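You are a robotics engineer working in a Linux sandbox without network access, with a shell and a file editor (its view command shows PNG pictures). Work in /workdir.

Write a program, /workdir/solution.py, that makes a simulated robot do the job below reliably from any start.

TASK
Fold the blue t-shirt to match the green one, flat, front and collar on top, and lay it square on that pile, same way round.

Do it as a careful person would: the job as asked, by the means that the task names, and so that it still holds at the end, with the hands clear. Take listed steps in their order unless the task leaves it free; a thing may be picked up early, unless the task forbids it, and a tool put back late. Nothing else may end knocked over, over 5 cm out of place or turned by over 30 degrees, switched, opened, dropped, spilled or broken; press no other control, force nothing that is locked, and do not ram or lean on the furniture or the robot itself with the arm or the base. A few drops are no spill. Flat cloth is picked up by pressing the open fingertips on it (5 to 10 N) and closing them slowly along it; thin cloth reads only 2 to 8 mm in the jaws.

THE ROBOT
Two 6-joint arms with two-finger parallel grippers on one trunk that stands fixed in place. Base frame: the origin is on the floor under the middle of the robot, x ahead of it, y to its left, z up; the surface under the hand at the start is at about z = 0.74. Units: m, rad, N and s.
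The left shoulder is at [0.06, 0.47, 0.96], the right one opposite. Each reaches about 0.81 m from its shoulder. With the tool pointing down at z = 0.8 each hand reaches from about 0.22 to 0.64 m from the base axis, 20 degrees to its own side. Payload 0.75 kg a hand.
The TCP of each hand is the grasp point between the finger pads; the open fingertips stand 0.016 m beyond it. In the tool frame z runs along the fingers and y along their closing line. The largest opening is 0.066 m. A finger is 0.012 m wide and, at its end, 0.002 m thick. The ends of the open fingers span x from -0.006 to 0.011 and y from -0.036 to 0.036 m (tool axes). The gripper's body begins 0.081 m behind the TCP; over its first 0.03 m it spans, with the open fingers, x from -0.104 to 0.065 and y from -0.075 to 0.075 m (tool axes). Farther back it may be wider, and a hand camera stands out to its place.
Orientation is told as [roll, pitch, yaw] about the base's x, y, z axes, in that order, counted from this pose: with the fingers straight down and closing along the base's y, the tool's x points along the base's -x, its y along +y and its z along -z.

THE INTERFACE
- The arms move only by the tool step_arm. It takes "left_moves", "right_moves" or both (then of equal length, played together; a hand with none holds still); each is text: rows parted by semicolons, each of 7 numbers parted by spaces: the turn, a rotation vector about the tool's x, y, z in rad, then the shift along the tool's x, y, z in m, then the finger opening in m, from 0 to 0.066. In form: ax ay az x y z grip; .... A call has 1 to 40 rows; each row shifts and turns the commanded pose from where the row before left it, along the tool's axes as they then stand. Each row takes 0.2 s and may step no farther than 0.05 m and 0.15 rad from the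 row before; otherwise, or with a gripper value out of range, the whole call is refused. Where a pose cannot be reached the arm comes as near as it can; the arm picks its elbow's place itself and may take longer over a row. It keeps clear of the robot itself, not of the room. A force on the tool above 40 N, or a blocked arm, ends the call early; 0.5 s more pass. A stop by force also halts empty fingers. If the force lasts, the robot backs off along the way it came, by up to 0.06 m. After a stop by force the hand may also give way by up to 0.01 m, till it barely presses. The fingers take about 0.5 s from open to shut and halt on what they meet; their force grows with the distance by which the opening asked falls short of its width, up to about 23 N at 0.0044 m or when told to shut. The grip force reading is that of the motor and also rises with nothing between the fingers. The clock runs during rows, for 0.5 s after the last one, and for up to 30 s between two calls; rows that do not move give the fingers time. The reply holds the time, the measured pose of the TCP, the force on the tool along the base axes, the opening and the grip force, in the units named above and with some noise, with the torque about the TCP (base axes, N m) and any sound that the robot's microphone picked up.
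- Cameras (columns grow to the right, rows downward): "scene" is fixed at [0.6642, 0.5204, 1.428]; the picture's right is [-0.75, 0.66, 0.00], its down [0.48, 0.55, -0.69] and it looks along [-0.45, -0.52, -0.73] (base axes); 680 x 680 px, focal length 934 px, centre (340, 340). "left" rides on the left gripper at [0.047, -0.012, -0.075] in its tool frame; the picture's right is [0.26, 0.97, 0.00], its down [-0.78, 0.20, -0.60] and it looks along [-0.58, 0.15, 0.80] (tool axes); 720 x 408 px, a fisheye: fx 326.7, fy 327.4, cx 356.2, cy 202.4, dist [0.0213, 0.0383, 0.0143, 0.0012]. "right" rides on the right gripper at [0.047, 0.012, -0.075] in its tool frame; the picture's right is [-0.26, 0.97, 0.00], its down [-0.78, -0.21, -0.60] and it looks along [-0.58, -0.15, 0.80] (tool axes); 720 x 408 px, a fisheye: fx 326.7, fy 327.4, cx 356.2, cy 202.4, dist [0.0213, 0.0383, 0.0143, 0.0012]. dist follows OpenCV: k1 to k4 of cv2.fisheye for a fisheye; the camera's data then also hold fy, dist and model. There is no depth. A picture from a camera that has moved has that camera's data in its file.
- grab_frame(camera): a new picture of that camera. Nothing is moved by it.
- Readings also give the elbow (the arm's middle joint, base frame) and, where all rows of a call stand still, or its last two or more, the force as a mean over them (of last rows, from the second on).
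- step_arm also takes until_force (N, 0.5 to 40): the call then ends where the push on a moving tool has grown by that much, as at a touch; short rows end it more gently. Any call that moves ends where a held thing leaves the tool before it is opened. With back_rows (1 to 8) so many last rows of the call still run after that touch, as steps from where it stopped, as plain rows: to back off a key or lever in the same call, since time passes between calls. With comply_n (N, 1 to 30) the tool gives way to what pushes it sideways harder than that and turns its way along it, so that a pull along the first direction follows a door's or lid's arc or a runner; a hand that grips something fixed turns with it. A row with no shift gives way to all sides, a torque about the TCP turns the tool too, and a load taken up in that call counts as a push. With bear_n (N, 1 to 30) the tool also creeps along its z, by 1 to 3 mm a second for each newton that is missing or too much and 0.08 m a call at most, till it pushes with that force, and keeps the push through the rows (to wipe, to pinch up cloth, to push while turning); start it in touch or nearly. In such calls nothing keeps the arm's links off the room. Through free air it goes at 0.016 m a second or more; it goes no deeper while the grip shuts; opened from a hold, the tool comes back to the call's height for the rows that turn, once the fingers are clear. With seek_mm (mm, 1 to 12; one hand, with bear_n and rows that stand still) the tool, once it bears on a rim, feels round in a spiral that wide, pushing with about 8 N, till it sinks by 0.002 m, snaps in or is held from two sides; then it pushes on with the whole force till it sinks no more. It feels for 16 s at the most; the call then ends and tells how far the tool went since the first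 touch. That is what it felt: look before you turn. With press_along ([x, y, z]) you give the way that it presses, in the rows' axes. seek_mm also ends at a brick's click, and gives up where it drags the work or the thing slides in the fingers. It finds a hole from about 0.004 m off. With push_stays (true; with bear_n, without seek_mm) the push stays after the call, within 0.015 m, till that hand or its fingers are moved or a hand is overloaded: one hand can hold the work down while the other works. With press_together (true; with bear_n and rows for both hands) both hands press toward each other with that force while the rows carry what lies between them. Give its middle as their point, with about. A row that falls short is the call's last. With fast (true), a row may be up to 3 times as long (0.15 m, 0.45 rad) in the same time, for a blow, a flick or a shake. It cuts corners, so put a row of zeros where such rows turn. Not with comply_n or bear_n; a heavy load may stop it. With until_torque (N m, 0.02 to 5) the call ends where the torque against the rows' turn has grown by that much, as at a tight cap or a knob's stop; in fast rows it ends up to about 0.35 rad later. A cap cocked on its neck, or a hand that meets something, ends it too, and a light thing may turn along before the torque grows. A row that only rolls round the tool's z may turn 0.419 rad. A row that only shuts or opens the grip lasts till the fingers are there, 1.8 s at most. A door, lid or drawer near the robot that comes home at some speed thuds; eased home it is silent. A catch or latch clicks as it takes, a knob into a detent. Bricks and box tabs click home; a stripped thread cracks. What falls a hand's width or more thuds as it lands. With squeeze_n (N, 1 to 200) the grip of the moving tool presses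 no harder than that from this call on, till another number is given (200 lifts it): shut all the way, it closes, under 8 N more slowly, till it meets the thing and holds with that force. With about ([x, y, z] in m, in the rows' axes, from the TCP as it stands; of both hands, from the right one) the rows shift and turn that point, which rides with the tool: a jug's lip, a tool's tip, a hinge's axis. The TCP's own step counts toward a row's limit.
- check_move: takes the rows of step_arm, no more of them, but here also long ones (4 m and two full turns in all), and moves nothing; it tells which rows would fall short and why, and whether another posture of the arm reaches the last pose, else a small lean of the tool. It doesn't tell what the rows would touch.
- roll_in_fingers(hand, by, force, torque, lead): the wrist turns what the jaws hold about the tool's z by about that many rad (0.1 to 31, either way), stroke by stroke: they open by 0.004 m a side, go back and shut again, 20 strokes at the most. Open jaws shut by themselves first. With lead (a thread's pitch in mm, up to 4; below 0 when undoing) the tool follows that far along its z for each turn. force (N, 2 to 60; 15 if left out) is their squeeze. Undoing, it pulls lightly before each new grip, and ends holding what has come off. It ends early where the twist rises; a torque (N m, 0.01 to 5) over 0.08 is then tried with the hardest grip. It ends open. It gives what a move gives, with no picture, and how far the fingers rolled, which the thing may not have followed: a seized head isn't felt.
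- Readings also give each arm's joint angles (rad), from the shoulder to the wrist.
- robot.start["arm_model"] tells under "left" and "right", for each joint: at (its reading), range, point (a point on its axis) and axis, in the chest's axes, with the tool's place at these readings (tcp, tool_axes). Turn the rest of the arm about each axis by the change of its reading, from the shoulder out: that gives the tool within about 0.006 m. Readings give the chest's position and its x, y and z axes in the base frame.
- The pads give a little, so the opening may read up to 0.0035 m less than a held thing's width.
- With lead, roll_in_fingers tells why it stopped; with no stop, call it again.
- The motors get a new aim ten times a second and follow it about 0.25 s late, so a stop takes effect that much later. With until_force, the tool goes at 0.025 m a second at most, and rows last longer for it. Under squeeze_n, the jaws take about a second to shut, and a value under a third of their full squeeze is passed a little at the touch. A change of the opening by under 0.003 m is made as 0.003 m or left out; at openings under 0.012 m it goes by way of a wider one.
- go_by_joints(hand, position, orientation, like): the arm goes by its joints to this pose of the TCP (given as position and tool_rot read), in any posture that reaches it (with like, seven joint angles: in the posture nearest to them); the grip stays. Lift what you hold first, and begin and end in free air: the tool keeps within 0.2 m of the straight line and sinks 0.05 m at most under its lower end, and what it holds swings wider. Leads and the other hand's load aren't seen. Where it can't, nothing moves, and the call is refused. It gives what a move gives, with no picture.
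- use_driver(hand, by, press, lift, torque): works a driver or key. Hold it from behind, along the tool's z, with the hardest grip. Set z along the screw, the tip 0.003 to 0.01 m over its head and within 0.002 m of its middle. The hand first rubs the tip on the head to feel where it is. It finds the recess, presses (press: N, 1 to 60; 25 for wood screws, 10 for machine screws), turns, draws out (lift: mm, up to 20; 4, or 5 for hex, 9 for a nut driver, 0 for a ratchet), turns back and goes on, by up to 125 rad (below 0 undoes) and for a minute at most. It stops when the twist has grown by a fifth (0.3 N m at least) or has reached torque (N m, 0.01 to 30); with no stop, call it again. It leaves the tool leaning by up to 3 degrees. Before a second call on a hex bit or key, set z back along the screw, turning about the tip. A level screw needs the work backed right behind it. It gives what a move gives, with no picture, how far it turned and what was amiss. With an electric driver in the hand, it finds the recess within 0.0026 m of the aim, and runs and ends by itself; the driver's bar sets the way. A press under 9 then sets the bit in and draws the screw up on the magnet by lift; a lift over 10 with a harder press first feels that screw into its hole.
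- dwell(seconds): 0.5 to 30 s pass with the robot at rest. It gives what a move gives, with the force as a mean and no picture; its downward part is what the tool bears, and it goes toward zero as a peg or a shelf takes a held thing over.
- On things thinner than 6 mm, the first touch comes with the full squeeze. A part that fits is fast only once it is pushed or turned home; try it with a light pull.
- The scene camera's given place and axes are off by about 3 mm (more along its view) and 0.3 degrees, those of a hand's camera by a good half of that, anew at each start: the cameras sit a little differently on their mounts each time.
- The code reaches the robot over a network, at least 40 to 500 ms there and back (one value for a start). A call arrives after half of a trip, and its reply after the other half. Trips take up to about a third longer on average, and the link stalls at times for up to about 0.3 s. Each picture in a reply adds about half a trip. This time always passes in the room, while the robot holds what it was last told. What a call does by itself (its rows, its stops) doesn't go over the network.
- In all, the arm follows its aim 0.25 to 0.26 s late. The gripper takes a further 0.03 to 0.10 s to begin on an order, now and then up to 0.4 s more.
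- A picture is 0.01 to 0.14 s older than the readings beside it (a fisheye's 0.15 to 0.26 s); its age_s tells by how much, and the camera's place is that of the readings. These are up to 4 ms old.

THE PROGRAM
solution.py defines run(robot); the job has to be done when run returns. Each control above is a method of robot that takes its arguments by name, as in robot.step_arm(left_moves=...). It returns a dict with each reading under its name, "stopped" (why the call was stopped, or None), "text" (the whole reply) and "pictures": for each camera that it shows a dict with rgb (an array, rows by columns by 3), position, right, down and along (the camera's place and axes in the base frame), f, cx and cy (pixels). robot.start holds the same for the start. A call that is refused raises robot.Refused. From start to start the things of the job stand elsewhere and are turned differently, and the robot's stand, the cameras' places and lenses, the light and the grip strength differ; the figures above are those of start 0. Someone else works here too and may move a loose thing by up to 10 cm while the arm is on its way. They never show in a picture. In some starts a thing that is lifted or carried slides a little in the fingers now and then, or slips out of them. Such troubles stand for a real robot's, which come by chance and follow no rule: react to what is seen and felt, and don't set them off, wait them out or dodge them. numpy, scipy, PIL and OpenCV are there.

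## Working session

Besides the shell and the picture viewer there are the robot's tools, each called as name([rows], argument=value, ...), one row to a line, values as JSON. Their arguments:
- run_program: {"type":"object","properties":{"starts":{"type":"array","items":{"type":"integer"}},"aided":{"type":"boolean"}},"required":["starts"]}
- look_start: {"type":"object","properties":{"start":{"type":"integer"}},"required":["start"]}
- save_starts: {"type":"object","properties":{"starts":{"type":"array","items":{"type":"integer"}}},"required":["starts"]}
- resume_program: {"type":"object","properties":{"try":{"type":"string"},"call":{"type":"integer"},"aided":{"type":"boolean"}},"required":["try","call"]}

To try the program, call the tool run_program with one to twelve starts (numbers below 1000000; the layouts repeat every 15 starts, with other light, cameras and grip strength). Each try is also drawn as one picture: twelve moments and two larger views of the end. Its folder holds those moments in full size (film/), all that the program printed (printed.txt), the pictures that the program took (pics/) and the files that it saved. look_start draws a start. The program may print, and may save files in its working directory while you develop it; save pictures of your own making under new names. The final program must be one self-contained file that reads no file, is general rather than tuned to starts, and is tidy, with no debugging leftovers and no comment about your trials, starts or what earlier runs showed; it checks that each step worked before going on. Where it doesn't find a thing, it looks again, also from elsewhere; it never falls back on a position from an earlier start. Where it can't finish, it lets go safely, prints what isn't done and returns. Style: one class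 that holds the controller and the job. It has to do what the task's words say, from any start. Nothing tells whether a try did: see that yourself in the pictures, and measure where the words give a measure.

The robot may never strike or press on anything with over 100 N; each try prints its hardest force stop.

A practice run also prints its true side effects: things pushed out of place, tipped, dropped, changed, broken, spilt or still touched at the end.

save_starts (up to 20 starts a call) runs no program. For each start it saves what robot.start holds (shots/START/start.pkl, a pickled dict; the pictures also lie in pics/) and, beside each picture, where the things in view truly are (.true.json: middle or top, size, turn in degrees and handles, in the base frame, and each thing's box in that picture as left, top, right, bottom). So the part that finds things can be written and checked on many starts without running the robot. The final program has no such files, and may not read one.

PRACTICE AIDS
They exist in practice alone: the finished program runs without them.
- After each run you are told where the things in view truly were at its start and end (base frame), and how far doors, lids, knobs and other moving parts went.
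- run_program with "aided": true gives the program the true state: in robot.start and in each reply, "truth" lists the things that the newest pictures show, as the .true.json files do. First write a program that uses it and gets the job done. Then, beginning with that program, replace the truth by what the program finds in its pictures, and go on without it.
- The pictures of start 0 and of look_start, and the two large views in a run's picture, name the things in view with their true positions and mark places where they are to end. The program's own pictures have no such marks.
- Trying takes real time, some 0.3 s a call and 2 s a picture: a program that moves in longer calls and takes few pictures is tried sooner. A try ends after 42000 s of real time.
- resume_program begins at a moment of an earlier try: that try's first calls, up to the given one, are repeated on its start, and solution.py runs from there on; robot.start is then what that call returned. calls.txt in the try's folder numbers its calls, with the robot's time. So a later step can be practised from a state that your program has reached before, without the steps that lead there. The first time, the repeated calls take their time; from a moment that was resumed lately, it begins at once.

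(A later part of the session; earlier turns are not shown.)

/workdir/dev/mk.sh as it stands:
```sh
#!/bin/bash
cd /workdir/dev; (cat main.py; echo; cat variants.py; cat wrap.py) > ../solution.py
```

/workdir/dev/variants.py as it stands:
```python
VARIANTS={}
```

```bash
cd /workdir; cat dev/wrap.py; cat dev/fake2.py; cat dev/sheet.py; cat dev/lg.py; cat dev/geo.py
```

```text
# ---- development wrapper ----
import pickle as _pk, time as _tm, traceback as _tb
_LOG=open('log.txt','w'); _PICS=[]; _TAG=['start']; _T={}; _t0=_tm.time(); _F=[None]
np.set_printoptions(suppress=True,precision=3,linewidth=250)
def print(*a): _LOG.write(' '.join(str(x) for x in a)+'\n'); _LOG.flush()
def _deg(a): return np.round(np.degrees(a),1)
def _save():
    if _F[0] is not None and not getattr(_F[0].robot.r,'fake',False): _pk.dump(_PICS,open('log.pkl','wb'))
class _Spy:
    def __init__(s,r): s.r=r; s.start=r.start; s.Refused=r.Refused; s.n=0; s.last=r.start; s.note(r.start)
    def note(s,r):
        for o in r.get('truth') or []: _T[o['name'].split()[-2]]=o
    def step_arm(s,**k):
        s.n+=1; s.last=r=s.r.step_arm(**k)
        extra=[x for x in r['text'].split('\n') if 'stopped' in x or 'out of reach' in x]
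        if extra: print('SHORT',_TAG[0],s.n,extra)
        return r
    def grab_frame(s,camera,debug=''):
        s.n+=1; r=s.r.grab_frame(camera=camera); s.note(r); p=r['pictures'][camera]; f=_F[0]
        if not getattr(s.r,'fake',False):
            _PICS.append(dict(tag=_TAG[0]+debug,cam=camera,n=s.n,pic={k:v for k,v in p.items() if k!='rgb'},read={'truth':r.get('truth')},last={k:v for k,v in s.last.items() if k not in('pictures','arm_model')},
                sent=dict(f.sent),err=dict(f.joint_errors),jpg=cv2.imencode('.jpg',p['rgb'],[cv2.IMWRITE_JPEG_QUALITY,85 if debug else 95,cv2.IMWRITE_JPEG_SAMPLING_FACTOR,cv2.IMWRITE_JPEG_SAMPLING_FACTOR_444])[1].tobytes()))
        return r
def _state(f,tag,hands=SIDE):
    for h in hands:
        p=f.true_pose(h); print(f"  {tag:10s} c={f.robot.n} t={f.reply['time_s']} w={_tm.time()-_t0:.0f} {h[0]} tip={p[:3].round(3).tolist()} rot={_deg(p[3:6]).round().astype(int).tolist()} err={np.round((p-f.aim[h])[:3]*1000).astype(int).tolist()} F={f.reply[h+'_ft_force']} o={f.reply[h+'_opening']}")
def _truth():
    b=_T.get('blue')
    if b: print('  truth',_TAG[0],b['own_corners'],'neck',b['neck'],'top',b['top_z'],'c',b['corners'])
def _shape(s):
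    o=f'fr={s[:2].round(3).tolist()} {_deg(s[2])} cuts={np.round(s[3:]*1000).tolist()}'
    if not np.isnan(s).any(): fr,sz=box(s); o+=f' box={fr[:2].round(3).tolist()} {_deg(wrap(fr[2]))} {sz.round(3).tolist()}'
    return o
class _Dev(ShirtFolder):
    def tag(s,t): _TAG[0]=t
    def calibrate(s):
        s.tag('cal'); r=super().calibrate(); print('CAL',{h:_deg(e).tolist() for h,e in s.joint_errors.items()},_shape(r),'t',s.reply['time_s']); _truth(); return r
    def measure(s,views,colour,z,guess,sweep):
        r=super().measure(views,colour,z,guess,sweep)
        if _PICS: _PICS[-1]['fit']=dict(n=len(views),colour=colour,z=z,guess=guess,sweep=sweep,shape=r)
        print('FIT',_TAG[0],'blue' if colour==BLUE else 'green',len(views),None if r is None else _shape(r),f't={s.reply["time_s"]} w={_tm.time()-_t0:.0f} c={s.robot.n}')
        if colour==BLUE: _truth()
        if z>0.76: print('  pile',{k:(_T[k]['centre'][:2],_T[k]['yaw']+90) for k in('green','red') if k in _T})
        _save(); return r
    def corner_shift(s,hand,shape,corner,z):
        r=super().corner_shift(hand,shape,corner,z); print('  shift',_TAG[0],hand,None if r is None else np.round(r*1000))
        if _PICS: _PICS[-1]['corner']=dict(shape=shape,corner=corner,z=z,shift=r)
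        return r
    def snap(s,t,cams=('scene','left','right')):
        for c in cams: s.robot.grab_frame(c,t)
        _truth()
    def set_grip(s,hands,opening):
        _state(s,_TAG[0]+('press' if opening==0 else 'down'),hands); s.snap('press' if opening==0 else 'down',tuple(hands) if opening==0 else ('scene','left','right')); super().set_grip(hands,opening)
        if opening==0: _state(s,_TAG[0]+'shut',hands); s.snap('shut',tuple(hands))
    def move(s,*k,**kw):
        r=super().move(*k,**kw)
        if all(s.aim[h][6]==0 and s.holds(h) for h in SIDE) and not getattr(s.robot.r,'fake',False): _state(s,_TAG[0]+'held'); s.snap('held')
        return r
    def fold_side(s,side,*a): s.tag('L' if side>0 else 'R'); print('GRASP',{h:(g[0][0][:2].round(3).tolist(),_deg(g[0][0][3:6]).tolist(),g[1].round(3).tolist()) for h,g in a[1].items()},'goal',a[2]); return super().fold_side(side,*a)
    def bring_in_reach(s,*a): s.tag('pre'); r=super().bring_in_reach(*a); print('BRING',(r-a[1])[:2]); return r
    def fold_hem(s,*a): s.tag('H'); return super().fold_hem(*a)
    def turn_packet(s,*a): s.tag('W'); print('TURN goal',a[1]); return super().turn_packet(*a)
    def push_pile(s,frame,size,goal): s.tag('P'); r=super().push_pile(frame,size,goal); print('PUSH',frame[:2],_deg(frame[2]),'goal',goal[:2],_deg(goal[2]),'expect',r[:2],_deg(r[2])); return r
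    def lay_on_pile(s,*a): s.tag('T'); return super().lay_on_pile(*a)
_VARS=VARIANTS
def run(robot):
    V.update(_VARS.get(robot.start['left_position'][1],{})); print(V)
    f=_F[0]=_Dev(_Spy(robot))
    if hasattr(robot,'attach'): robot.attach(f)
    try: f.run(); f.tag('end'); f.snap('',('scene',)); print('END',f.reply['time_s'],_T)
    except Exception: print(_tb.format_exc())
    finally: _save()
# kinematic stand-in with drawn pictures; the cloth does what the program expects of it, with noise
import sys,importlib,numpy as np,cv2,time
from fake import *
from geo import rays,camR
sys.path.insert(0,'/workdir')
import solution as S
class Fake2(Fake):
    def __init__(s,i):
        super().__init__(i); s.rng=np.random.default_rng(i); T={o['name'].split()[-2]:o for o in s.start['truth']}; s.start.pop('truth')
        c=np.array(T['blue']['own_corners'])[:,:2]; d=c[2]+c[1]-c[3]-c[0]
        s.blue=np.r_[(c[0]+c[1])/2,np.arctan2(d[1],d[0])-np.pi/2,[np.nan]*6]; s.bz=0.742
        P=[(.499,-.256,7),(.572,-.359,-22),(.411,-.404,8),(.457,-.265,-22),(.378,-.325,-9),(.44,-.46,31),(.468,-.355,14),(.467,-.42,-12),(.40,-.335,2),(.441,-.314,3),(.421,-.257,1),(.454,-.301,-19),(.514,-.313,-2),(.394,-.259,6),(.456,-.423,-15)][i%15]
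        g=np.r_[0,0,0,S.FOLDED,S.FOLDED]; s.green=S.carried(g,S.box(g)[0],np.array([P[0],P[1],np.radians(P[2])]))
        s.dq={h:s.rng.normal(size=6)*np.radians([.9,.4,.4,2.5,1.3,3]) for h in s.p}; s.cam={}
        for c,p in s.start['pictures'].items():
            H,W=p['rgb'].shape[:2]; r=rays(p,np.stack(np.meshgrid(np.arange(W),np.arange(H)),-1)).astype(np.float32)
            if c=='scene': s.cam[c]=(r,None,None,None); continue
            m=cv2.morphologyEx((p['rgb'].max(-1)<0.3*np.percentile(p['rgb'],95)).astype(np.uint8),cv2.MORPH_CLOSE,np.ones((9,9)))>0; m[:95]=False
            s.cam[c]=(r,s.R[c].T@(p['position']-s.p[c]),s.R[c].T@camR(p),m)
    def rep(s): s.start['truth']=0; r=super().rep(); s.start.pop('truth'); r['text']=''; return r
    def grab_frame(s,camera):
        s.t+=0.15; r,c0,R0_,m=s.cam[camera]; p=dict(s.start['pictures'][camera]); C,R=p['position'],camR(p)
        if m is not None:
            h=camera; a=s.arm[h]; x0,Q0=a.fk(a.q)[:2]; x1,Q1=a.fk(a.q+s.dq[h])[:2]; Q=Q1@Q0.T@s.R[h]; x=s.p[h]+x1-x0
            C,R=x+Q@c0,Q@R0_; Rr=s.R[h]@R0_; p.update(position=s.p[h]+s.R[h]@c0,right=Rr[:,0],down=Rr[:,1],along=Rr[:,2])
        d=r@R.T.astype(np.float32); im=np.empty(r.shape,np.uint8); im[:]=(200,190,170)
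        for shape,z,col in sorted(((s.green,0.777,(84,115,72)),(s.blue,s.bz,(80,115,145))),key=lambda t:t[1]):
            k=(z-C[2])/np.minimum(d[...,2],-0.01); M=cv2.fillPoly(np.zeros((1200,1800),np.uint8),[np.round((S.outline(shape)[:,::-1]+[0.9,0])*16000).astype(np.int32)],1,shift=4)
            im[cv2.remap(M,((C[1]+d[...,1]*k+0.9)*1000).astype(np.float32),((C[0]+d[...,0]*k)*1000).astype(np.float32),cv2.INTER_NEAREST)>0]=col
        if m is not None: im[m]=(35,33,30)
        p['rgb']=im; s.pic=im; return {'pictures':{camera:p}}
    def noisy(s,sh,k=1):
        m=np.r_[S.outline(sh).mean(0),0]; return S.carried(sh,m,m+s.rng.normal(size=3)*[.006,.006,.04]*k)
    def attach(s,f):
        s.f=f; fb,fp,pp=f.find_blue,f.find_pile,f.push_pile
        def find_blue(g,z,*a):
            if S._TAG[0]!='cal': s.blue=s.noisy(g); s.bz=z
            return fb(g,z,*a)
        def push_pile(fr,size,goal):
            r=pp(fr,size,goal); r2=r+s.rng.normal(size=3)*[.006,.006,.04]; s.green=S.carried(s.green,fr,r2)
            if s.bz>0.78: s.blue=S.carried(s.blue,fr,r2)
            return r
        def find_pile(g,colour=S.GREEN,*a):
            if colour==S.BLUE and s.bz<0.78: s.blue=s.noisy(g); s.bz=0.792
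            return fp(g,colour,*a)
        f.find_blue,f.find_pile,f.push_pile=find_blue,find_pile,push_pile
if __name__=='__main__':
    for i in sys.argv[1:]:
        f=Fake2(int(i)); t=time.time(); S.print('=====',i,{h:np.degrees(d).round(1).tolist() for h,d in f.dq.items()},f.blue[:3],S.box(f.green)[0]); S._TAG[0]='start'; S.run(f); print(i,'time',round(f.t),'cpu',round(time.time()-t))
import sys,pickle,numpy as np,cv2
from geo import *
CACHE={}
def load(run):
    if run not in CACHE:
        if len(CACHE)>2: CACHE.clear()
        L=pickle.load(open(f'/workdir/runs/{run}/log.pkl','rb'))
        for e in L:
            if 'jpg' in e: e['pic']['rgb']=cv2.imdecode(np.frombuffer(e.pop('jpg'),np.uint8),1)
        CACHE[run]=L
    return CACHE[run]
def things(e): return {o['name'].split()[-2]:o for o in e['read'].get('truth') or []}
def bright(im): return np.clip(im*(235/max(np.percentile(im,97),60)),0,255).astype(np.uint8)
def sheet(run,cam,tags=None,scale=1.0):
    ims=[]
    for e in load(run):
        if e['cam'] in cam.split(',') and (not tags or e['tag'] in tags):
            im=cv2.resize(bright(e['pic']['rgb']),None,fx=scale,fy=scale,interpolation=cv2.INTER_AREA)
            cv2.putText(im,run.split('start')[1]+' '+e['tag']+' '+e['cam'][0],(5,15),0,0.5,(255,0,0),1); ims.append(im)
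    return ims
def tile(ims,cols,out='/tmp/a.png'):
    H=max(i.shape[0] for i in ims); W=max(i.shape[1] for i in ims)
    ims=[cv2.copyMakeBorder(i,0,H-i.shape[0],0,W-i.shape[1],0) for i in ims]
    while len(ims)%cols: ims.append(np.zeros_like(ims[0]))
    cv2.imwrite(out,np.vstack([np.hstack(ims[i:i+cols]) for i in range(0,len(ims),cols)])[:,:,::-1])
import re,ast,numpy as np,glob
np.set_printoptions(suppress=True,precision=3,linewidth=200)
def truth(run):
    T={}
    for l in open(f'/workdir/runs/{run}/log.txt'):
        m=re.match(r'  truth (\S+) (\[\[.*?\]\]) neck (\[.*?\]) top (\S+) c (.*)',l)
        if m: T[m[1]]=dict(own=np.array(ast.literal_eval(m[2])),neck=np.array(ast.literal_eval(m[3])),top=float(m[4]),c=np.array(ast.literal_eval(m[5])))
    return T
def hands(run):
    H={}
    for l in open(f'/workdir/runs/{run}/log.txt'):
        m=re.match(r'(\S+) +.*? ([lr]) tip=(\[.*?\]) .*err=(\[.*?\]) rerr.* o=(\S+)',l)
        if m: H[m[1],m[2]]=dict(tip=np.array(ast.literal_eval(m[3])),o=float(m[5]),line=l)
    return H
def dirs(a): return np.array([np.cos(a),np.sin(a)]),np.array([-np.sin(a),np.cos(a)])
def uv(fr,p): U,V=dirs(fr[1]); d=np.asarray(p)[...,:2]-fr[0]; return np.stack([d@U,d@V],-1)
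def runs(n): return sorted([r.split('/')[-1] for r in glob.glob(f'/workdir/runs/{n}_*')],key=lambda r:int(r.split('start')[1]))
import numpy as np, cv2, pickle, json
from scipy.spatial.transform import Rotation as Rot
def camR(p): return np.array([p['right'],p['down'],p['along']],float).T
def project(p,P,R=None,C=None):
    R=camR(p) if R is None else R
    C=np.array(p['position']) if C is None else C
    q=(np.asarray(P,float)-C)@R
    if p.get('model')=='fisheye':
        r=np.hypot(q[...,0],q[...,1])+1e-12; th=np.arctan2(r,q[...,2]); k=p['dist']; t2=th*th
        d=th*(1+t2*(k[0]+t2*(k[1]+t2*(k[2]+t2*k[3]))))
        return np.stack([p['cx']+p['f']*d*q[...,0]/r,p['cy']+p['fy']*d*q[...,1]/r],-1)
    z=np.where(q[...,2]>1e-3,q[...,2],1e-3)
    return np.stack([p['cx']+p['f']*q[...,0]/z,p['cy']+p['f']*q[...,1]/z],-1)
def rays(p,uv):
    uv=np.asarray(uv,float)
    x=(uv[...,0]-p['cx'])/p['f']; y=(uv[...,1]-p['cy'])/p.get('fy',p['f'])
    if p.get('model')=='fisheye':
        d=np.hypot(x,y)+1e-12; th=d.copy(); k=p['dist']
        for _ in range(8):
            t2=th*th
            th=th-(th*(1+t2*(k[0]+t2*(k[1]+t2*(k[2]+t2*k[3]))))-d)/(1+t2*(3*k[0]+t2*(5*k[1]+t2*(7*k[2]+t2*9*k[3]))))
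        return np.stack([np.sin(th)*x/d,np.sin(th)*y/d,np.cos(th)],-1)
    v=np.stack([x,y,np.ones_like(x)],-1); return v/np.linalg.norm(v,axis=-1,keepdims=True)
def onplane(p,uv,z,R=None,C=None):
    R=camR(p) if R is None else R
    C=np.array(p['position']) if C is None else C
    d=rays(p,uv)@R.T
    return C+d*((z-C[2])/d[...,2])[...,None]
def ortho(p,z=0.742,x=(0.05,1.05),y=(-0.8,0.8),res=0.002,R=None,C=None):
    X,Y=np.meshgrid(np.arange(x[1],x[0],-res),np.arange(y[1],y[0],-res),indexing='ij')
    uv=project(p,np.stack([X,Y,np.full_like(X,z)],-1),R,C).astype(np.float32)
    return cv2.remap(p['rgb'],uv[...,0],uv[...,1],cv2.INTER_LINEAR)
def topx(P,x=(0.05,1.05),y=(-0.8,0.8),res=0.002):
    return (int(round((y[1]-P[1])/res)),int(round((x[1]-P[0])/res)))
def load_start(i):
    s=pickle.load(open(f'/workdir/shots/{i}/start.pkl','rb')); T={}
    for c in ['scene','left','right']:
        for o in json.load(open(f'/workdir/shots/{i}/pics/000_{c}.true.json'))['things']: T[o['name']]=o
    return s,T
```

```bash
cd /workdir/dev; ./mk.sh; cat fake.py; time python3 fake2.py 0 1 2 3 4 5 6 7 8 9 10 11 12 13 14 2>&1 | tail -150
```

```text
# kinematic stand-in for the robot: checks row limits, joint ranges, hand clearance and counts time
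import numpy as np, pickle, json, sys, os
from scipy.spatial.transform import Rotation as Rot
from geo import load_start
R0=np.diag([-1.,1.,-1.]); J=[0,1,3,4,5,6]
class Arm:
    def __init__(s,m):
        s.at=np.array(m['at'])[J]; s.rng=np.array(m['range'])[J]; s.pt=np.array(m['point'])[J]+[0,0,0.96]; s.ax=np.array(m['axis'])[J]
        s.tcp=np.array(m['tcp'])+[0,0,0.96]; s.R=np.array(m['tool_axes']).T; s.q=s.at.copy()
    def fk(s,q):
        R=np.eye(3); t=np.zeros(3); A=[]; P=[]
        for i in range(6):
            A.append(R@s.ax[i]); P.append(R@s.pt[i]+t)
            Q=Rot.from_rotvec(s.ax[i]*(q[i]-s.at[i])).as_matrix(); t=t+R@(s.pt[i]-Q@s.pt[i]); R=R@Q
        return R@s.tcp+t,R@s.R,np.array(A),np.array(P)
    def ik(s,p,R):
        q=s.q.copy()
        for _ in range(25):
            x,Q,A,P=s.fk(q); e=np.r_[p-x,0.2*Rot.from_matrix(R@Q.T).as_rotvec()]
            if np.linalg.norm(e)<3e-4: break
            Jm=np.vstack([np.cross(A,x-P).T,0.2*A.T]); q=np.clip(q+np.clip(Jm.T@np.linalg.solve(Jm@Jm.T+1e-5*np.eye(6),e),-.3,.3),*s.rng.T)
        dq=np.abs(q-s.q).max(); s.q=q; s.P=P; return np.linalg.norm(e),dq
def hull(p,R):
    pts=[(x,y,z) for x in(-0.012,0.012) for y in np.linspace(-0.075,0.075,5) for z in(-0.081,-0.11)]+[(x,y,z) for x in(-0.104,-0.07,0.065) for y in(-0.012,0.012) for z in(-0.081,-0.11,-0.13)]+[(x,y,z) for x in(-0.03,0.03) for y in(-0.03,0.03) for z in(-0.15,-0.19,-0.22)]
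    return p+np.array(pts)@R.T
class Fake:
    class Refused(Exception): pass
    def __init__(s,i):
        s.i=i; s.start,T=load_start(i); T={**load_start((i+15)%30)[1],**T}; s.start['truth']=list(T.values()); s.t=0; s.said={}
        s.p={h:np.array(s.start[h+'_position']) for h in('left','right')}; s.R={h:Rot.from_euler('xyz',s.start[h+'_tool_rot']).as_matrix()@R0 for h in s.p}; s.g={h:.066 for h in s.p}
        s.arm={h:Arm(s.start['arm_model'][h]) for h in s.p}; s.fake=True
    def rep(s):
        r=dict(s.start); r['time_s']=round(s.t,1); r.pop('truth')
        for h in s.p: r[h+'_position']=s.p[h].tolist(); r[h+'_tool_rot']=Rot.from_matrix(s.R[h]@R0).as_euler('xyz').tolist(); r[h+'_opening']=max(s.g[h],0.004)
        return r
    def warn(s,k,*a):
        if s.t-s.said.get(k,-9)>1.0: print('!!',s.i,f't={s.t:.1f}',k,*a)
        s.said[k]=s.t
    def step_arm(s,left_moves=None,right_moves=None,fast=False,**kw):
        k=3 if fast else 1
        M={h:[np.array(r.split(),float) for r in m.split(';')] for h,m in(('left',left_moves),('right',right_moves)) if m}
        n=len(next(iter(M.values()))); assert n<=40 and all(len(m)==n for m in M.values())
        for i in range(n):
            s.t+=0.2
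            for h,m in M.items():
                r=m[i]; assert np.linalg.norm(r[:3])<=0.15*k and np.linalg.norm(r[3:6])<=0.05*k and 0<=r[6]<=0.066,r
                if np.abs(r[:6]).max()<1e-6 and abs(r[6]-s.g[h])>0.002 and h==list(M)[0]: s.t+=1.0
                s.p[h]=s.p[h]+s.R[h]@r[3:6]; s.R[h]=s.R[h]@Rot.from_rotvec(r[:3]).as_matrix(); s.g[h]=r[6]
                e,dq=s.arm[h].ik(s.p[h],s.R[h]); q=s.arm[h].q; H=hull(s.p[h],s.R[h])
                if e>0.003: s.warn('reach '+h,s.p[h].round(3),round(e,3),np.degrees(q).round())
                elif dq>0.45: s.warn('jump '+h,s.p[h].round(3),np.degrees(q).round())
                if ((H[:,0]<0.178)&(H[:,2]<0.845)).any(): s.warn('platform '+h,s.p[h].round(3))
                if H[:,2].min()<0.755: s.warn('low '+h,s.p[h].round(3),H[:,2].min().round(3))
            d=np.linalg.norm(hull(s.p['left'],s.R['left'])[:,None]-hull(s.p['right'],s.R['right'])[None],axis=-1).min()
            if d<0.04: s.warn('hands',round(d,3),s.p['left'].round(3),s.p['right'].round(3))
        s.t+=0.7; return s.rep()
    def grab_frame(s,camera): s.t+=0.25; return s.rep()
    def check_move(s,**k): return {}
if __name__=='__main__':
    sys.path.insert(0,'/workdir'); import solution
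    for i in sys.argv[1:]: f=Fake(int(i)); solution.run(f); print(i,'time',round(f.t))
!! 0 t=165.8 hands 0.04 [ 0.362 -0.134  0.896] [ 0.398 -0.283  0.9  ]
0 time 198 cpu 4
1 time 245 cpu 6
!! 2 t=170.2 hands 0.039 [ 0.343 -0.166  0.929] [ 0.383 -0.304  0.937]
2 time 204 cpu 5
!! 3 t=28.0 low right [0.555 0.05  0.741] 0.748
!! 3 t=28.2 reach right [0.568 0.049 0.74 ] 0.021 [46. 70. 44. -8. 15. -7.]
!! 3 t=30.1 jump right [0.578 0.049 0.789] [ 45.  65.  54.  40.  -1. -56.]
!! 3 t=55.0 hands 0.04 [0.363 0.051 0.932] [ 0.573 -0.025  0.936]
!! 3 t=177.3 hands 0.039 [ 0.326 -0.069  0.807] [ 0.312 -0.234  0.815]
!! 3 t=179.6 hands 0.039 [ 0.326 -0.069  0.807] [ 0.312 -0.234  0.815]
3 time 240 cpu 5
!! 4 t=165.2 hands 0.04 [ 0.392 -0.13   0.952] [ 0.407 -0.284  0.949]
!! 4 t=169.7 hands 0.038 [ 0.273 -0.147  0.818] [ 0.286 -0.302  0.817]
4 time 199 cpu 5
!! 5 t=174.9 hands 0.04 [ 0.35  -0.153  0.927] [ 0.388 -0.302  0.928]
5 time 209 cpu 5
!! 6 t=85.5 jump right [ 0.286 -0.032  0.762] [  56.   35.  112.   86.   16. -111.]
6 time 208 cpu 5
!! 7 t=83.9 jump right [ 0.269 -0.033  0.779] [  59.   31.  115.   88.   14. -110.]
!! 7 t=87.9 jump right [ 0.269 -0.035  0.775] [  58.   31.  116.   95.   15. -118.]
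!! 7 t=173.5 hands 0.04 [ 0.352 -0.145  0.929] [ 0.383 -0.295  0.936]
7 time 208 cpu 5
!! 8 t=76.8 hands 0.037 [0.558 0.015 0.919] [ 0.35  -0.015  0.941]
!! 8 t=109.4 hands 0.039 [0.454 0.091 0.752] [ 0.399 -0.012  0.764]
!! 8 t=125.7 hands 0.039 [0.4   0.124 0.753] [0.332 0.031 0.765]
8 time 209 cpu 5
!! 9 t=164.8 hands 0.039 [ 0.358 -0.142  0.931] [ 0.376 -0.289  0.931]
!! 9 t=168.9 hands 0.04 [ 0.267 -0.157  0.818] [ 0.29  -0.302  0.82 ]
9 time 198 cpu 4
!! 10 t=39.4 platform left [0.246 0.098 0.763]
!! 10 t=42.0 platform left [0.246 0.098 0.743]
!! 10 t=43.2 platform left [0.247 0.088 0.757]
10 time 208 cpu 5
!! 11 t=165.8 hands 0.039 [ 0.428 -0.111  0.971] [ 0.446 -0.256  0.971]
!! 11 t=168.0 hands 0.04 [ 0.301 -0.123  0.84 ] [ 0.32  -0.272  0.837]
!! 11 t=170.5 hands 0.039 [ 0.295 -0.124  0.825] [ 0.314 -0.273  0.823]
11 time 200 cpu 4
12 time 200 cpu 4
!! 13 t=76.6 jump right [ 0.287 -0.037  0.773] [  57.   32.  113.   85.   14. -109.]
!! 13 t=80.6 jump right [ 0.287 -0.039  0.769] [  56.   33.  114.   92.   15. -116.]
13 time 198 cpu 4
!! 14 t=175.7 hands 0.04 [ 0.362 -0.141  0.917] [ 0.415 -0.288  0.942]
14 time 210 cpu 5
real	1m14.033s
user	1m18.515s
sys	0m1.087s
```

```bash
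cd /workdir/dev; grep -E "=====|CAL|GRASP|BRING|Not done|Traceback|Error|PUSH|TURN" log.txt | cut -c1-260
```

```text
===== 0 {'left': [0.1, -0.1, 0.3, 0.3, -0.7, 1.1], 'right': [1.2, 0.4, -0.3, -3.2, -0.8, 0.1]} [ 0.293  0.207 -0.156] [ 0.499 -0.256  0.122]
CAL {'left': [-0.3, 0.2, -0.0, -0.2, -0.6, -1.2], 'right': [1.2, 0.3, -0.2, -3.2, -0.8, 0.2]} fr=[0.293, 0.207] -9.0 cuts=[nan, nan, nan, nan, nan, nan] t 12.2
GRASP {'left': ([0.283, 0.049], [-53.9, 0.0, -0.0], [0.03, 0.137]), 'right': ([0.598, -0.089], [6.8, 23.8, 2.8], [0.331, 0.228])} goal [ 0.272 -0.005 -0.105]
GRASP {'left': ([0.637, 0.2], [-19.6, 13.2, -4.7], [0.333, 0.228]), 'right': ([0.3, 0.168], [41.1, 24.1, 21.1], [0.031, 0.138])} goal [0.272 0.032 0.   ]
TURN goal [0.37  0.098 3.142]
PUSH [ 0.498 -0.256] 7.1 goal [ 0.442 -0.192] 15.0 expect [ 0.442 -0.192] 15.0
PUSH [ 0.436 -0.195] 15.4 goal [ 0.498 -0.256] 7.1 expect [ 0.498 -0.256] 7.1
===== 1 {'left': [0.3, 0.3, 0.1, -3.3, 1.2, 1.3], 'right': [-0.5, 0.2, 0.1, 0.7, 0.0, 1.6]} [0.299 0.064 0.201] [ 0.572 -0.359 -0.384]
CAL {'left': [-0.3, 0.3, 0.1, 3.3, 1.1, -1.4], 'right': [-0.5, 0.3, 0.1, 0.7, 0.0, 1.5]} fr=[0.299, 0.064] 11.5 cuts=[nan, nan, nan, nan, nan, nan] t 12.0
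BRING [-0.02  0.  ]
GRASP {'left': ([0.32, -0.087], [-34.6, 8.2, -5.7], [0.03, 0.137]), 'right': ([0.66, -0.11], [26.1, 30.5, 15.0], [0.331, 0.228])} goal [ 0.272 -0.005 -0.105]
GRASP {'left': ([0.649, 0.202], [-22.4, 16.6, -6.9], [0.331, 0.228]), 'right': ([0.312, 0.159], [48.3, 18.6, 20.9], [0.032, 0.14])} goal [0.272 0.025 0.   ]
TURN goal [0.37  0.158 3.142]
PUSH [ 0.572 -0.359] -21.9 goal [ 0.478 -0.122] 5.0 expect [ 0.478 -0.122] 5.0
PUSH [ 0.491 -0.128] 4.1 goal [ 0.485 -0.109] 2.5 expect [ 0.485 -0.109] 2.5
PUSH [ 0.497 -0.105] 4.0 goal [ 0.572 -0.359] -21.9 expect [ 0.513 -0.137] 0.6
PUSH [ 0.514 -0.144] -1.1 goal [ 0.572 -0.359] -21.9 expect [ 0.514 -0.144] -1.1
PUSH [ 0.513 -0.15 ] -1.0 goal [ 0.572 -0.359] -21.9 expect [ 0.513 -0.15 ] -1.0
PUSH [ 0.514 -0.149] -2.2 goal [ 0.572 -0.359] -21.9 expect [ 0.514 -0.149] -2.2
Not done: the pile is not back in its place
===== 2 {'left': [0.2, -0.2, -0.2, -6.1, 2.3, 3.4], 'right': [-0.3, 0.3, 0.1, -1.4, 1.3, -0.9]} [ 0.302  0.157 -0.318] [ 0.411 -0.404  0.14 ]
CAL {'left': [-0.1, -0.2, -0.2, 6.0, 2.2, -3.5], 'right': [-0.3, 0.2, 0.2, -1.4, 1.3, -1.0]} fr=[0.302, 0.156] -18.2 cuts=[nan, nan, nan, nan, nan, nan] t 12.0
GRASP {'left': ([0.266, 0.002], [-63.1, 0.0, -0.0], [0.03, 0.137]), 'right': ([0.549, -0.184], [-2.4, 0.0, -0.0], [0.331, 0.228])} goal [ 0.272 -0.005 -0.105]
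GRASP {'left': ([0.638, 0.198], [-20.7, 15.0, -5.7], [0.331, 0.228]), 'right': ([0.304, 0.144], [40.0, 18.4, 15.4], [0.03, 0.137])} goal [0.272 0.025 0.   ]
TURN goal [0.37  0.08  3.142]
PUSH [ 0.41  -0.404] 7.9 goal [ 0.397 -0.22 ] 12.5 expect [ 0.397 -0.22 ] 12.5
PUSH [ 0.387 -0.23 ] 9.2 goal [ 0.41  -0.404] 7.9 expect [ 0.41  -0.404] 7.9
===== 3 {'left': [1.8, -1.0, 0.2, -1.4, -0.6, -0.6], 'right': [-1.8, -0.1, -0.3, 8.3, 0.3, -1.1]} [ 0.204  0.199 -0.066] [ 0.457 -0.265 -0.384]
CAL {'left': [-1.8, -0.8, -0.0, 1.4, -0.5, 0.7], 'right': [-1.9, -0.2, -0.4, 8.3, 0.3, -1.1]} fr=[0.204, 0.199] -3.9 cuts=[nan, nan, nan, nan, nan, nan] t 12.2
BRING [0.06 0.  ]
GRASP {'left': ([0.26, 0.05], [-51.2, 0.0, -0.0], [0.03, 0.137]), 'right': ([0.582, -0.071], [14.5, 21.3, 5.5], [0.33, 0.229])} goal [ 0.272 -0.005 -0.105]
GRASP {'left': ([0.643, 0.205], [-22.4, 14.8, -6.1], [0.331, 0.228]), 'right': ([0.306, 0.162], [48.3, 18.6, 20.9], [0.032, 0.14])} goal [0.272 0.025 0.   ]
TURN goal [0.37  0.126 3.142]
PUSH [ 0.456 -0.265] -22.0 goal [ 0.43  -0.153] 0.0 expect [ 0.43  -0.153] 0.0
PUSH [ 0.424 -0.155] 2.1 goal [ 0.456 -0.265] -22.0 expect [ 0.432 -0.169] -1.3
PUSH [ 0.415 -0.163] -3.4 goal [ 0.456 -0.265] -22.0 expect [ 0.43  -0.191] -8.7
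PUSH [ 0.42  -0.189] -7.1 goal [ 0.456 -0.265] -22.0 expect [ 0.456 -0.265] -22.0
===== 4 {'left': [-0.6, -0.1, 0.7, 1.6, -2.1, -0.0], 'right': [-0.6, 0.1, -0.6, 0.6, 0.3, 4.7]} [0.255 0.093 0.219] [ 0.378 -0.325 -0.157]
CAL {'left': [0.5, -0.0, 0.6, -1.6, -2.2, -0.1], 'right': [-0.6, 0.1, -0.6, 0.6, 0.2, 4.7]} fr=[0.255, 0.093] 12.5 cuts=[nan, nan, nan, nan, nan, nan] t 12.0
GRASP {'left': ([0.303, -0.057], [-32.5, 0.0, -0.0], [0.03, 0.137]), 'right': ([0.647, -0.07], [28.2, 33.5, 18.0], [0.331, 0.228])} goal [ 0.272 -0.005 -0.105]
GRASP {'left': ([0.656, 0.203], [-25.1, 18.1, -8.5], [0.331, 0.228]), 'right': ([0.317, 0.177], [50.6, 21.6, 26.3], [0.033, 0.141])} goal [0.272 0.041 0.   ]
TURN goal [0.37  0.083 3.142]
PUSH [ 0.378 -0.325] -8.9 goal [ 0.397 -0.217] 12.5 expect [ 0.397 -0.217] 12.5
PUSH [ 0.392 -0.212] 7.5 goal [ 0.378 -0.325] -8.9 expect [ 0.378 -0.325] -8.9
===== 5 {'left': [-0.7, -0.5, -0.1, 1.1, 1.5, 0.3], 'right': [-0.5, -0.3, 0.3, 4.1, 0.4, -3.7]} [ 0.196 -0.046 -0.068] [ 0.44  -0.46   0.541]
CAL {'left': [0.8, -0.5, -0.2, -1.1, 1.5, -0.3], 'right': [-0.5, -0.2, 0.1, 4.1, 0.3, -3.7]} fr=[0.196, -0.046] -3.9 cuts=[nan, nan, nan, nan, nan, nan] t 12.4
BRING [0.06 0.  ]
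GRASP {'left': ([0.608, 0.186], [-18.9, 9.5, -3.2], [0.331, 0.228]), 'right': ([0.278, 0.121], [41.8, 10.4, 9.3], [0.03, 0.137])} goal [0.272 0.005 0.105]
GRASP {'left': ([0.292, -0.141], [-41.5, 16.5, -14.6], [0.03, 0.137]), 'right': ([0.622, -0.204], [19.2, 9.4, 3.3], [0.331, 0.228])} goal [ 0.272 -0.025 -0.   ]
TURN goal [0.37  0.08  3.142]
PUSH [ 0.44 -0.46] 30.9 goal [ 0.399 -0.219] 12.5 expect [ 0.399 -0.219] 12.5
PUSH [ 0.391 -0.218] 12.4 goal [ 0.44 -0.46] 30.9 expect [ 0.44 -0.46] 30.9
===== 6 {'left': [0.9, 0.7, -1.0, -0.3, 1.3, 4.1], 'right': [0.6, 0.6, 0.1, 1.4, 0.2, -3.2]} [0.21  0.118 0.039] [ 0.468 -0.355  0.244]
CAL {'left': [-0.9, 0.8, -1.0, 0.3, 1.3, -4.0], 'right': [0.6, 0.6, 0.1, 1.3, 0.2, -3.2]} fr=[0.209, 0.118] 2.3 cuts=[nan, nan, nan, nan, nan, nan] t 12.0
BRING [0.04 0.  ]
GRASP {'left': ([0.261, -0.03], [-43.9, 0.0, -0.0], [0.03, 0.137]), 'right': ([0.596, -0.11], [16.8, 17.2, 5.2], [0.331, 0.228])} goal [ 0.272 -0.005 -0.105]
GRASP {'left': ([0.637, 0.212], [-17.6, 13.3, -4.2], [0.331, 0.228]), 'right': ([0.306, 0.141], [48.2, 14.7, 16.4], [0.031, 0.138])} goal [0.272 0.025 0.   ]
TURN goal [0.37  0.082 3.142]
PUSH [ 0.468 -0.355] 14.0 goal [ 0.402 -0.215] 12.5 expect [ 0.402 -0.215] 12.5
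PUSH [ 0.403 -0.213] 14.7 goal [ 0.468 -0.355] 14.0 expect [ 0.468 -0.355] 14.0
===== 7 {'left': [0.0, 0.1, -0.1, -2.2, -0.6, -3.0], 'right': [0.1, 0.5, -0.2, -1.6, 0.6, 1.1]} [ 0.2    0.08  -0.081] [ 0.467 -0.42  -0.209]
CAL {'left': [0.0, 0.1, -0.1, 2.2, -0.5, 3.0], 'right': [0.1, 0.6, -0.2, -1.6, 0.6, 1.0]} fr=[0.199, 0.08] -4.6 cuts=[nan, nan, nan, nan, nan, nan] t 12.0
BRING [0.06 0.  ]
GRASP {'left': ([0.262, -0.085], [-49.5, 1.3, -1.5], [0.03, 0.137]), 'right': ([0.579, -0.199], [11.2, 0.0, 0.0], [0.331, 0.228])} goal [ 0.272 -0.005 -0.105]
GRASP {'left': ([0.65, 0.194], [-22.8, 16.6, -7.0], [0.331, 0.228]), 'right': ([0.313, 0.153], [48.0, 17.4, 19.3], [0.032, 0.14])} goal [0.272 0.025 0.   ]
TURN goal [0.37  0.082 3.142]
PUSH [ 0.466 -0.42 ] -11.9 goal [ 0.399 -0.216] 12.5 expect [ 0.399 -0.216] 12.5
PUSH [ 0.39  -0.219] 10.1 goal [ 0.466 -0.42 ] -11.9 expect [ 0.466 -0.42 ] -11.9
===== 8 {'left': [-1.6, -0.5, -0.5, -0.9, -3.0, -0.6], 'right': [-0.9, 0.4, 0.4, 3.5, 1.0, -0.2]} [0.285 0.176 0.075] [ 0.4   -0.335  0.035]
CAL {'left': [1.5, -0.5, -0.7, 1.0, -2.9, 0.5], 'right': [-0.8, 0.3, 0.3, 3.5, 1.0, -0.2]} fr=[0.285, 0.176] 4.3 cuts=[nan, nan, nan, nan, nan, nan] t 12.0
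BRING [-0.04  0.  ]
GRASP {'left': ([0.271, 0.037], [-42.1, 0.0, -0.0], [0.03, 0.137]), 'right': ([0.608, -0.033], [23.6, 33.0, 14.4], [0.33, 0.229])} goal [ 0.272 -0.005 -0.105]
GRASP {'left': ([0.635, 0.204], [-18.3, 13.3, -4.4], [0.331, 0.228]), 'right': ([0.303, 0.137], [47.4, 13.5, 14.7], [0.031, 0.138])} goal [0.272 0.025 0.   ]
TURN goal [0.37  0.08  3.142]
PUSH [ 0.399 -0.335] 2.2 goal [ 0.396 -0.22 ] 12.5 expect [ 0.396 -0.22 ] 12.5
PUSH [ 0.391 -0.233] 12.1 goal [ 0.399 -0.335] 2.2 expect [ 0.399 -0.335] 2.2
===== 9 {'left': [-0.7, 0.1, -0.7, 1.6, 1.5, -1.4], 'right': [0.4, 0.1, -0.2, -2.2, -2.6, 4.2]} [ 0.281  0.175 -0.002] [ 0.441 -0.314  0.052]
CAL {'left': [0.7, 0.1, -0.7, -1.7, 1.5, 1.4], 'right': [0.4, 0.1, -0.2, -2.0, -2.7, 4.1]} fr=[0.281, 0.174] -0.1 cuts=[nan, nan, nan, nan, nan, nan] t 12.0
GRASP {'left': ([0.294, 0.016], [-45.1, 0.0, -0.0], [0.03, 0.137]), 'right': ([0.627, -0.07], [20.6, 30.0, 11.3], [0.33, 0.229])} goal [ 0.272 -0.005 -0.105]
GRASP {'left': ([0.635, 0.219], [-19.9, 11.3, -4.1], [0.331, 0.228]), 'right': ([0.302, 0.16], [45.8, 19.5, 20.1], [0.031, 0.138])} goal [0.272 0.025 0.   ]
TURN goal [0.37  0.08  3.142]
PUSH [ 0.44  -0.314] 2.9 goal [ 0.4   -0.217] 12.5 expect [ 0.4   -0.217] 12.5
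PUSH [ 0.394 -0.212] 9.9 goal [ 0.44  -0.314] 2.9 expect [ 0.44  -0.314] 2.9
===== 10 {'left': [-1.0, -0.3, -0.3, 0.7, -0.3, 0.4], 'right': [0.8, 0.3, 0.2, -1.1, -1.0, -2.4]} [ 0.231  0.235 -0.288] [ 0.421 -0.257  0.017]
CAL {'left': [0.9, -0.1, -0.5, -0.6, -0.2, -0.5], 'right': [0.8, 0.4, 0.1, -1.2, -1.0, -2.4]} fr=[0.231, 0.235] -16.5 cuts=[nan, nan, nan, nan, nan, nan] t 12.2
BRING [0.06 0.  ]
GRASP {'left': ([0.255, 0.094], [-63.5, -1.8, 3.6], [0.03, 0.137]), 'right': ([0.541, -0.095], [2.2, 8.0, 0.3], [0.33, 0.229])} goal [ 0.272 -0.005 -0.105]
GRASP {'left': ([0.65, 0.202], [-25.9, 16.2, -7.9], [0.331, 0.228]), 'right': ([0.31, 0.18], [49.8, 23.2, 27.5], [0.033, 0.141])} goal [0.272 0.044 0.   ]
TURN goal [0.37  0.081 3.142]
PUSH [ 0.421 -0.257] 0.9 goal [ 0.396 -0.213] 10.0 expect [ 0.396 -0.213] 10.0
PUSH [ 0.395 -0.224] 10.4 goal [ 0.421 -0.257] 0.9 expect [ 0.421 -0.257] 0.9
===== 11 {'left': [0.0, 0.5, 0.5, -1.3, -0.4, -1.6], 'right': [0.5, -0.0, 0.3, -4.6, 2.0, -0.3]} [ 0.253  0.158 -0.174] [ 0.454 -0.301 -0.332]
CAL {'left': [-0.1, 0.7, 0.3, 1.3, -0.3, 1.5], 'right': [0.3, 0.1, 0.1, -4.4, 2.1, -0.3]} fr=[0.253, 0.158] -10.1 cuts=[nan, nan, nan, nan, nan, nan] t 12.0
GRASP {'left': ([0.238, 0.003], [-45.0, -5.7, 5.7], [0.027, 0.134]), 'right': ([0.546, -0.144], [5.7, 0.0, 0.0], [0.331, 0.228])} goal [ 0.272 -0.005 -0.105]
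GRASP {'left': ([0.65, 0.2], [-22.7, 16.6, -6.9], [0.331, 0.228]), 'right': ([0.313, 0.159], [48.0, 18.7, 20.8], [0.032, 0.14])} goal [0.272 0.025 0.   ]
TURN goal [0.37  0.103 3.142]
PUSH [ 0.453 -0.301] -19.1 goal [ 0.417 -0.181] 5.0 expect [ 0.417 -0.181] 5.0
PUSH [ 0.41 -0.19] 5.0 goal [ 0.453 -0.301] -19.1 expect [ 0.453 -0.301] -19.1
===== 12 {'left': [-0.0, 0.4, 0.3, 1.8, 2.1, -3.6], 'right': [-0.6, -0.5, -0.0, 2.5, -0.0, 1.5]} [0.272 0.09  0.098] [ 0.514 -0.313 -0.035]
CAL {'left': [-0.1, 0.5, 0.1, -1.8, 2.2, 3.5], 'right': [-0.5, -0.5, -0.1, 2.5, -0.0, 1.5]} fr=[0.272, 0.09] 5.6 cuts=[nan, nan, nan, nan, nan, nan] t 12.0
GRASP {'left': ([0.303, -0.066], [-39.3, 1.5, -1.3], [0.03, 0.137]), 'right': ([0.642, -0.119], [21.4, 26.1, 10.2], [0.331, 0.228])} goal [ 0.272 -0.005 -0.105]
GRASP {'left': ([0.638, 0.202], [-23.7, 12.8, -5.6], [0.331, 0.228]), 'right': ([0.3, 0.167], [47.1, 20.4, 22.0], [0.032, 0.14])} goal [0.272 0.03  0.   ]
TURN goal [0.37  0.096 3.142]
PUSH [ 0.513 -0.313] -2.1 goal [ 0.43  -0.195] 12.5 expect [ 0.43  -0.195] 12.5
PUSH [ 0.426 -0.189] 9.0 goal [ 0.513 -0.313] -2.1 expect [ 0.513 -0.313] -2.1
===== 13 {'left': [1.6, -1.2, 0.4, 0.2, 1.7, 1.2], 'right': [1.6, 0.0, -0.2, 1.5, 0.6, -1.1]} [ 0.237  0.24  -0.123] [ 0.394 -0.259  0.105]
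CAL {'left': [-1.7, -0.9, 0.0, -0.1, 1.9, -1.2], 'right': [1.6, -0.0, -0.2, 1.5, 0.6, -1.0]} fr=[0.237, 0.24] -7.2 cuts=[nan, nan, nan, nan, nan, nan] t 12.2
GRASP {'left': ([0.23, 0.085], [-37.1, -8.0, 6.0], [0.026, 0.133]), 'right': ([0.552, -0.046], [8.6, 21.8, 3.3], [0.331, 0.228])} goal [ 0.272 -0.005 -0.105]
GRASP {'left': ([0.636, 0.207], [-20.2, 13.1, -4.8], [0.331, 0.228]), 'right': ([0.303, 0.151], [40.6, 19.8, 16.9], [0.03, 0.137])} goal [0.272 0.025 0.   ]
TURN goal [0.37  0.08  3.142]
PUSH [ 0.393 -0.26 ] 5.8 goal [ 0.395 -0.22 ] 12.5 expect [ 0.395 -0.22 ] 12.5
PUSH [ 0.403 -0.228] 13.3 goal [ 0.393 -0.26 ] 5.8 expect [ 0.393 -0.26 ] 5.8
===== 14 {'left': [0.6, -0.4, -0.6, -7.3, -0.5, 3.7], 'right': [0.0, 0.2, 0.4, -2.2, 3.4, -2.6]} [0.204 0.054 0.017] [ 0.456 -0.423 -0.262]
CAL {'left': [-0.5, -0.6, -0.6, 7.2, -0.6, -3.6], 'right': [-0.0, 0.2, 0.4, -2.0, 3.5, -2.6]} fr=[0.203, 0.054] 0.9 cuts=[nan, nan, nan, nan, nan, nan] t 12.0
BRING [0.06 0.  ]
GRASP {'left': ([0.283, -0.088], [-44.3, 4.3, -4.2], [0.03, 0.137]), 'right': ([0.615, -0.169], [16.4, 13.4, 4.0], [0.331, 0.228])} goal [ 0.272 -0.005 -0.105]
GRASP {'left': ([0.641, 0.199], [-21.0, 14.9, -5.7], [0.331, 0.228]), 'right': ([0.307, 0.147], [39.7, 20.0, 16.6], [0.03, 0.137])} goal [0.272 0.025 0.   ]
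TURN goal [0.37  0.083 3.142]
PUSH [ 0.455 -0.423] -15.0 goal [ 0.405 -0.214] 12.0 expect [ 0.405 -0.214] 12.0
PUSH [ 0.41  -0.214] 9.7 goal [ 0.455 -0.423] -15.0 expect [ 0.455 -0.423] -15.0
```

```bash
cd /workdir/dev; grep -n "def push" -A42 e7.py | cut -c1-220 | head -90; grep -n "def pre" -A25 e7.py | cut -c1-220 | head -50; ls ../runs | tr '\n' ' '
```

```text
158:def push(b,pile,to,tag,t=20):
159-    h='right'; m=to[0]-pile[0]; s=np.linalg.norm(m); da=to[1]-pile[1]; psi=wrap(head(m)-pile[1]-da/2); k=1 if psi>0 else -1; psi=psi-k*np.pi/2
160-    e=np.clip(-(0.0064*da/s+PV*np.sin(psi))/np.cos(psi),-PU+0.047,PU-0.047)
161-    def K(f,gap,z):
162-        a=pile[1]+k*np.pi/2+da*f; c=pile[0]+s*f*np.sinc(f*da/2/np.pi)/np.sinc(da/2/np.pi)*dirs(head(m)-da*(1-f)/2)[0]
163-        return {h:P(at((c,a),-PV-0.008-gap,e),ZT+z,a,tilt(t,a),0.066)}
164-    print(tag,'side',k,'psi',np.degrees([psi,da]).round(),'move',m.round(3),'e',e)
165-    b.go((K(0,0.035,0.14),0.047),(K(0,0.035,0.06),0.04)); b.snap('right',tag+'h'); b.go((K(0,0.035,0.004),0.02),(K(0,0,0.008),0.012)); b.show(tag+'0',[h]); b.snap('scene right',tag+'0')
166-    b.go(*[(K(f,0,0.008),0.02) for f in np.linspace(0,1,int(s/0.019)+2)[1:]]); b.show(tag+'1',[h]); b.snap('scene right',tag+'1')
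167-    b.go((K(1,0.025,0.012),0.02),(K(1,0.04,0.14),0.04)); b.pile=to
168-def pile_look(b,c,tag):
169-    b.go(({'right':aim(c+np.array([-0.10,-0.02]),1.06,0,-12,0.066)},0.047)); b.snap('scene right',tag); b.save()
170-    print(tag,{k:(b.T[k]['centre'],b.T[k]['yaw']+90) for k in ('green','red') if k in b.T})
171-def transfer(b,V):
172-    pose=packet_pose(b); pile=pile_pose(b); flip=V['T']=='F'; D=V['D']; w=D+0.016; G={}; C={}; s=-1 if flip else 1; a=wrap(pose[1]+flip*np.pi); top=0.782
173-    def K(ps,u,z,pitch=0,v=0.066,g=NAN,t=33):
174-        return {h:P(at(ps,u,S*v),z,*facing(S,ps[1],pitch,33 if S>0 else t),g) for h,S in SG.items()}
175-    b.go((K(pile,-PU+D,0.93,v=0.075,g=0.066,t=20),0.047),(K(pile,-PU+D,top+0.045,V['pe'],v=0.075,t=20),0.035)); b.show('Tcal'); b.snap('scene left right','Tcal'); b.go((K(pile,-PU+D,0.90,v=0.075,t=20),0.04))
176-    for h,S in SG.items():
177-        c=true_corner(b,at(pose,-0.112,s*S*0.090)); G[h]=P(c+rel(pose,D-w/2,-s*S*V['vi']),ZT,*facing(S,a),w); C[h]=(c,unit(rel(pose,-1,s*S)))
178-    off=pinch(b,G,C,'T',depth=V['Tz'],z=0.752,pics=True,over=0.14); p0={h:b.cmd[h][:2] for h in HANDS}; m=(p0['left']+p0['right'])/2; v=np.linalg.norm(p0['left']-p0['right'])/2+0.003
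179-    l=0.229-D+0.01; zh=top+l+0.035; ps=(m,head(p0['left']-p0['right'])-np.pi/2)
180-    b.go(*[(K(ps,s*u*(0.3 if flip else 1),ZT+z,V['p0']*f,v),0.03) for u,z,f in ((0.005,0.05,0.2),(0.035,0.13,0.5),(0.09,0.20,0.8),(0.13,zh-ZT,1))]); b.show('Tup'); b.snap('scene left right','Tup')
181-    u0=V['u0']; u1=-PU+D-0.004
182-    b.go((K(pile,u0,zh,V['p0'],v,t=20),0.025)); b.show('Tover'); b.snap('scene left right','Tover'); ks=[]
183-    for f in (0.04,0.2,0.4,0.6,0.78,0.92,1):
184-        z=l*((1-f)*(1-V['taut'])+V['taut']*np.sqrt(1-f*f)*(1-0.3*f*f))
185-        ks.append((K(pile,u0+(u1-u0)*f,top+0.022+z-0.035*(1-f),V['p0']+(V['pe']-V['p0'])*f,v,t=20),0.022))
186-    b.go(*ks[:3]); b.snap('scene left right','Tmid'); b.go(*ks[3:]); b.show('Tdown'); b.snap('scene left right','Tdown')
187-    b.go(({h:P(grip=V['op']) for h in HANDS},1),(K(pile,u1-V['cm'],top+0.05,V['pe'],v+0.015,t=20),0.015),(K(pile,u1-V['cm'],0.92,0,v+0.04,t=20),0.04)); b.snap('scene left right','Topen')
188-    b.go(({'left':aim((pile[0][0],pile[0][1]+0.24),1.05,rad(-90),15,0.066),'right':P((0.3,pile[0][1]-0.16),1.0,rad(40),(0,0))},0.047)); b.snap('scene left','Tlook')
189-    b.go(({'left':P(b.cmd['left'][:2]+[0,0.15],1.05)},0.047))
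190-BASE=dict(A=0.099,du=0.004,ln=35,hD=0.042,cb=0.005,h=0.08,u1=0.018,cu=-0.008,he=0.055,hp=0,pz=-0.002,T='F',D=0.035,vi=0.028,Tz=0.002,p0=30,pe=10,u0=0.125,taut=0.6,op=0.035,cm=0.03)
191-N=dict(T='N',p0=15,pe=5,op=0.05,cm=0.005)
192-VARS={0.2262:dict(), 0.3554:dict(D=0.027,cb=0.025), 0.1375:dict(p0=0,pe=0,hp=-20), 0.1555:dict(D=0.045,p0=40,pe=20,cb=0.025), 0.2256:dict(D=0.03,p0=40,pe=20,taut=0.3,hp=-20), 0.3841:dict(p0=20,pe=0,taut=0.9,cb=0.025)
193-      0.3821:dict(N), 0.1806:dict(N,D=0.027,cb=0.025), 0.245:dict(N,D=0.045), 0.2651:dict(N,p0=25,pe=10,taut=0.3,cb=0.025), 0.2509:dict(N,taut=0.9,u0=0.11), 0.4006:dict(N,p0=0,pe=0,vi=0.036,cb=0.025)}
194-def job(b,V):
195-    b.go(({'left':aim((0.44,0.42),1.10,rad(-90),12,0.066),'right':aim((0.34,-0.36),1.08,0,-12,0.066)},0.047)); b.snap('scene left right','first')
196-    look(b,0.0,'second')
197-    pose=bring_shirt(b,shirt_pose(b))
198-    two_hand_fold(b,-1,pose,(np.array([0.272,min(-0.005,pose[0][1]-0.02)]),rad(-6)),'R',V)
199-    pose=shirt_pose(b,'left'); two_hand_fold(b,1,pose,(np.array([0.272,max(0.025,pose[0][1]+0.025)]),rad(0)),'L',V)
200-    if V['T']=='F': hem_fold(b,strip_pose(b),V)
002_start12 003_start0 003_start12 003_start6 004_start0 004_start1 004_start12 004_start13 004_start2 004_start3 004_start4 004_start8 006_start0 006_start10 006_start11 006_start12 006_start13 006_start18 006_start21 006_start27 006_start3 006_start4 006_start8 006_start9 007_start0 007_start10 007_start11 007_start12 007_start13 007_start18 007_start21 007_start27 007_start3 007_start4 007_start8 007_start9 008_start10 009_start10 010_start0 010_start1 010_start10 010_start12 010_start13 010_start14 010_start3 010_start5 010_start6 010_start7 010_start8 010_start9 011_start0 011_start12 011_start3 011_start5 011_start6 011_start8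 
```

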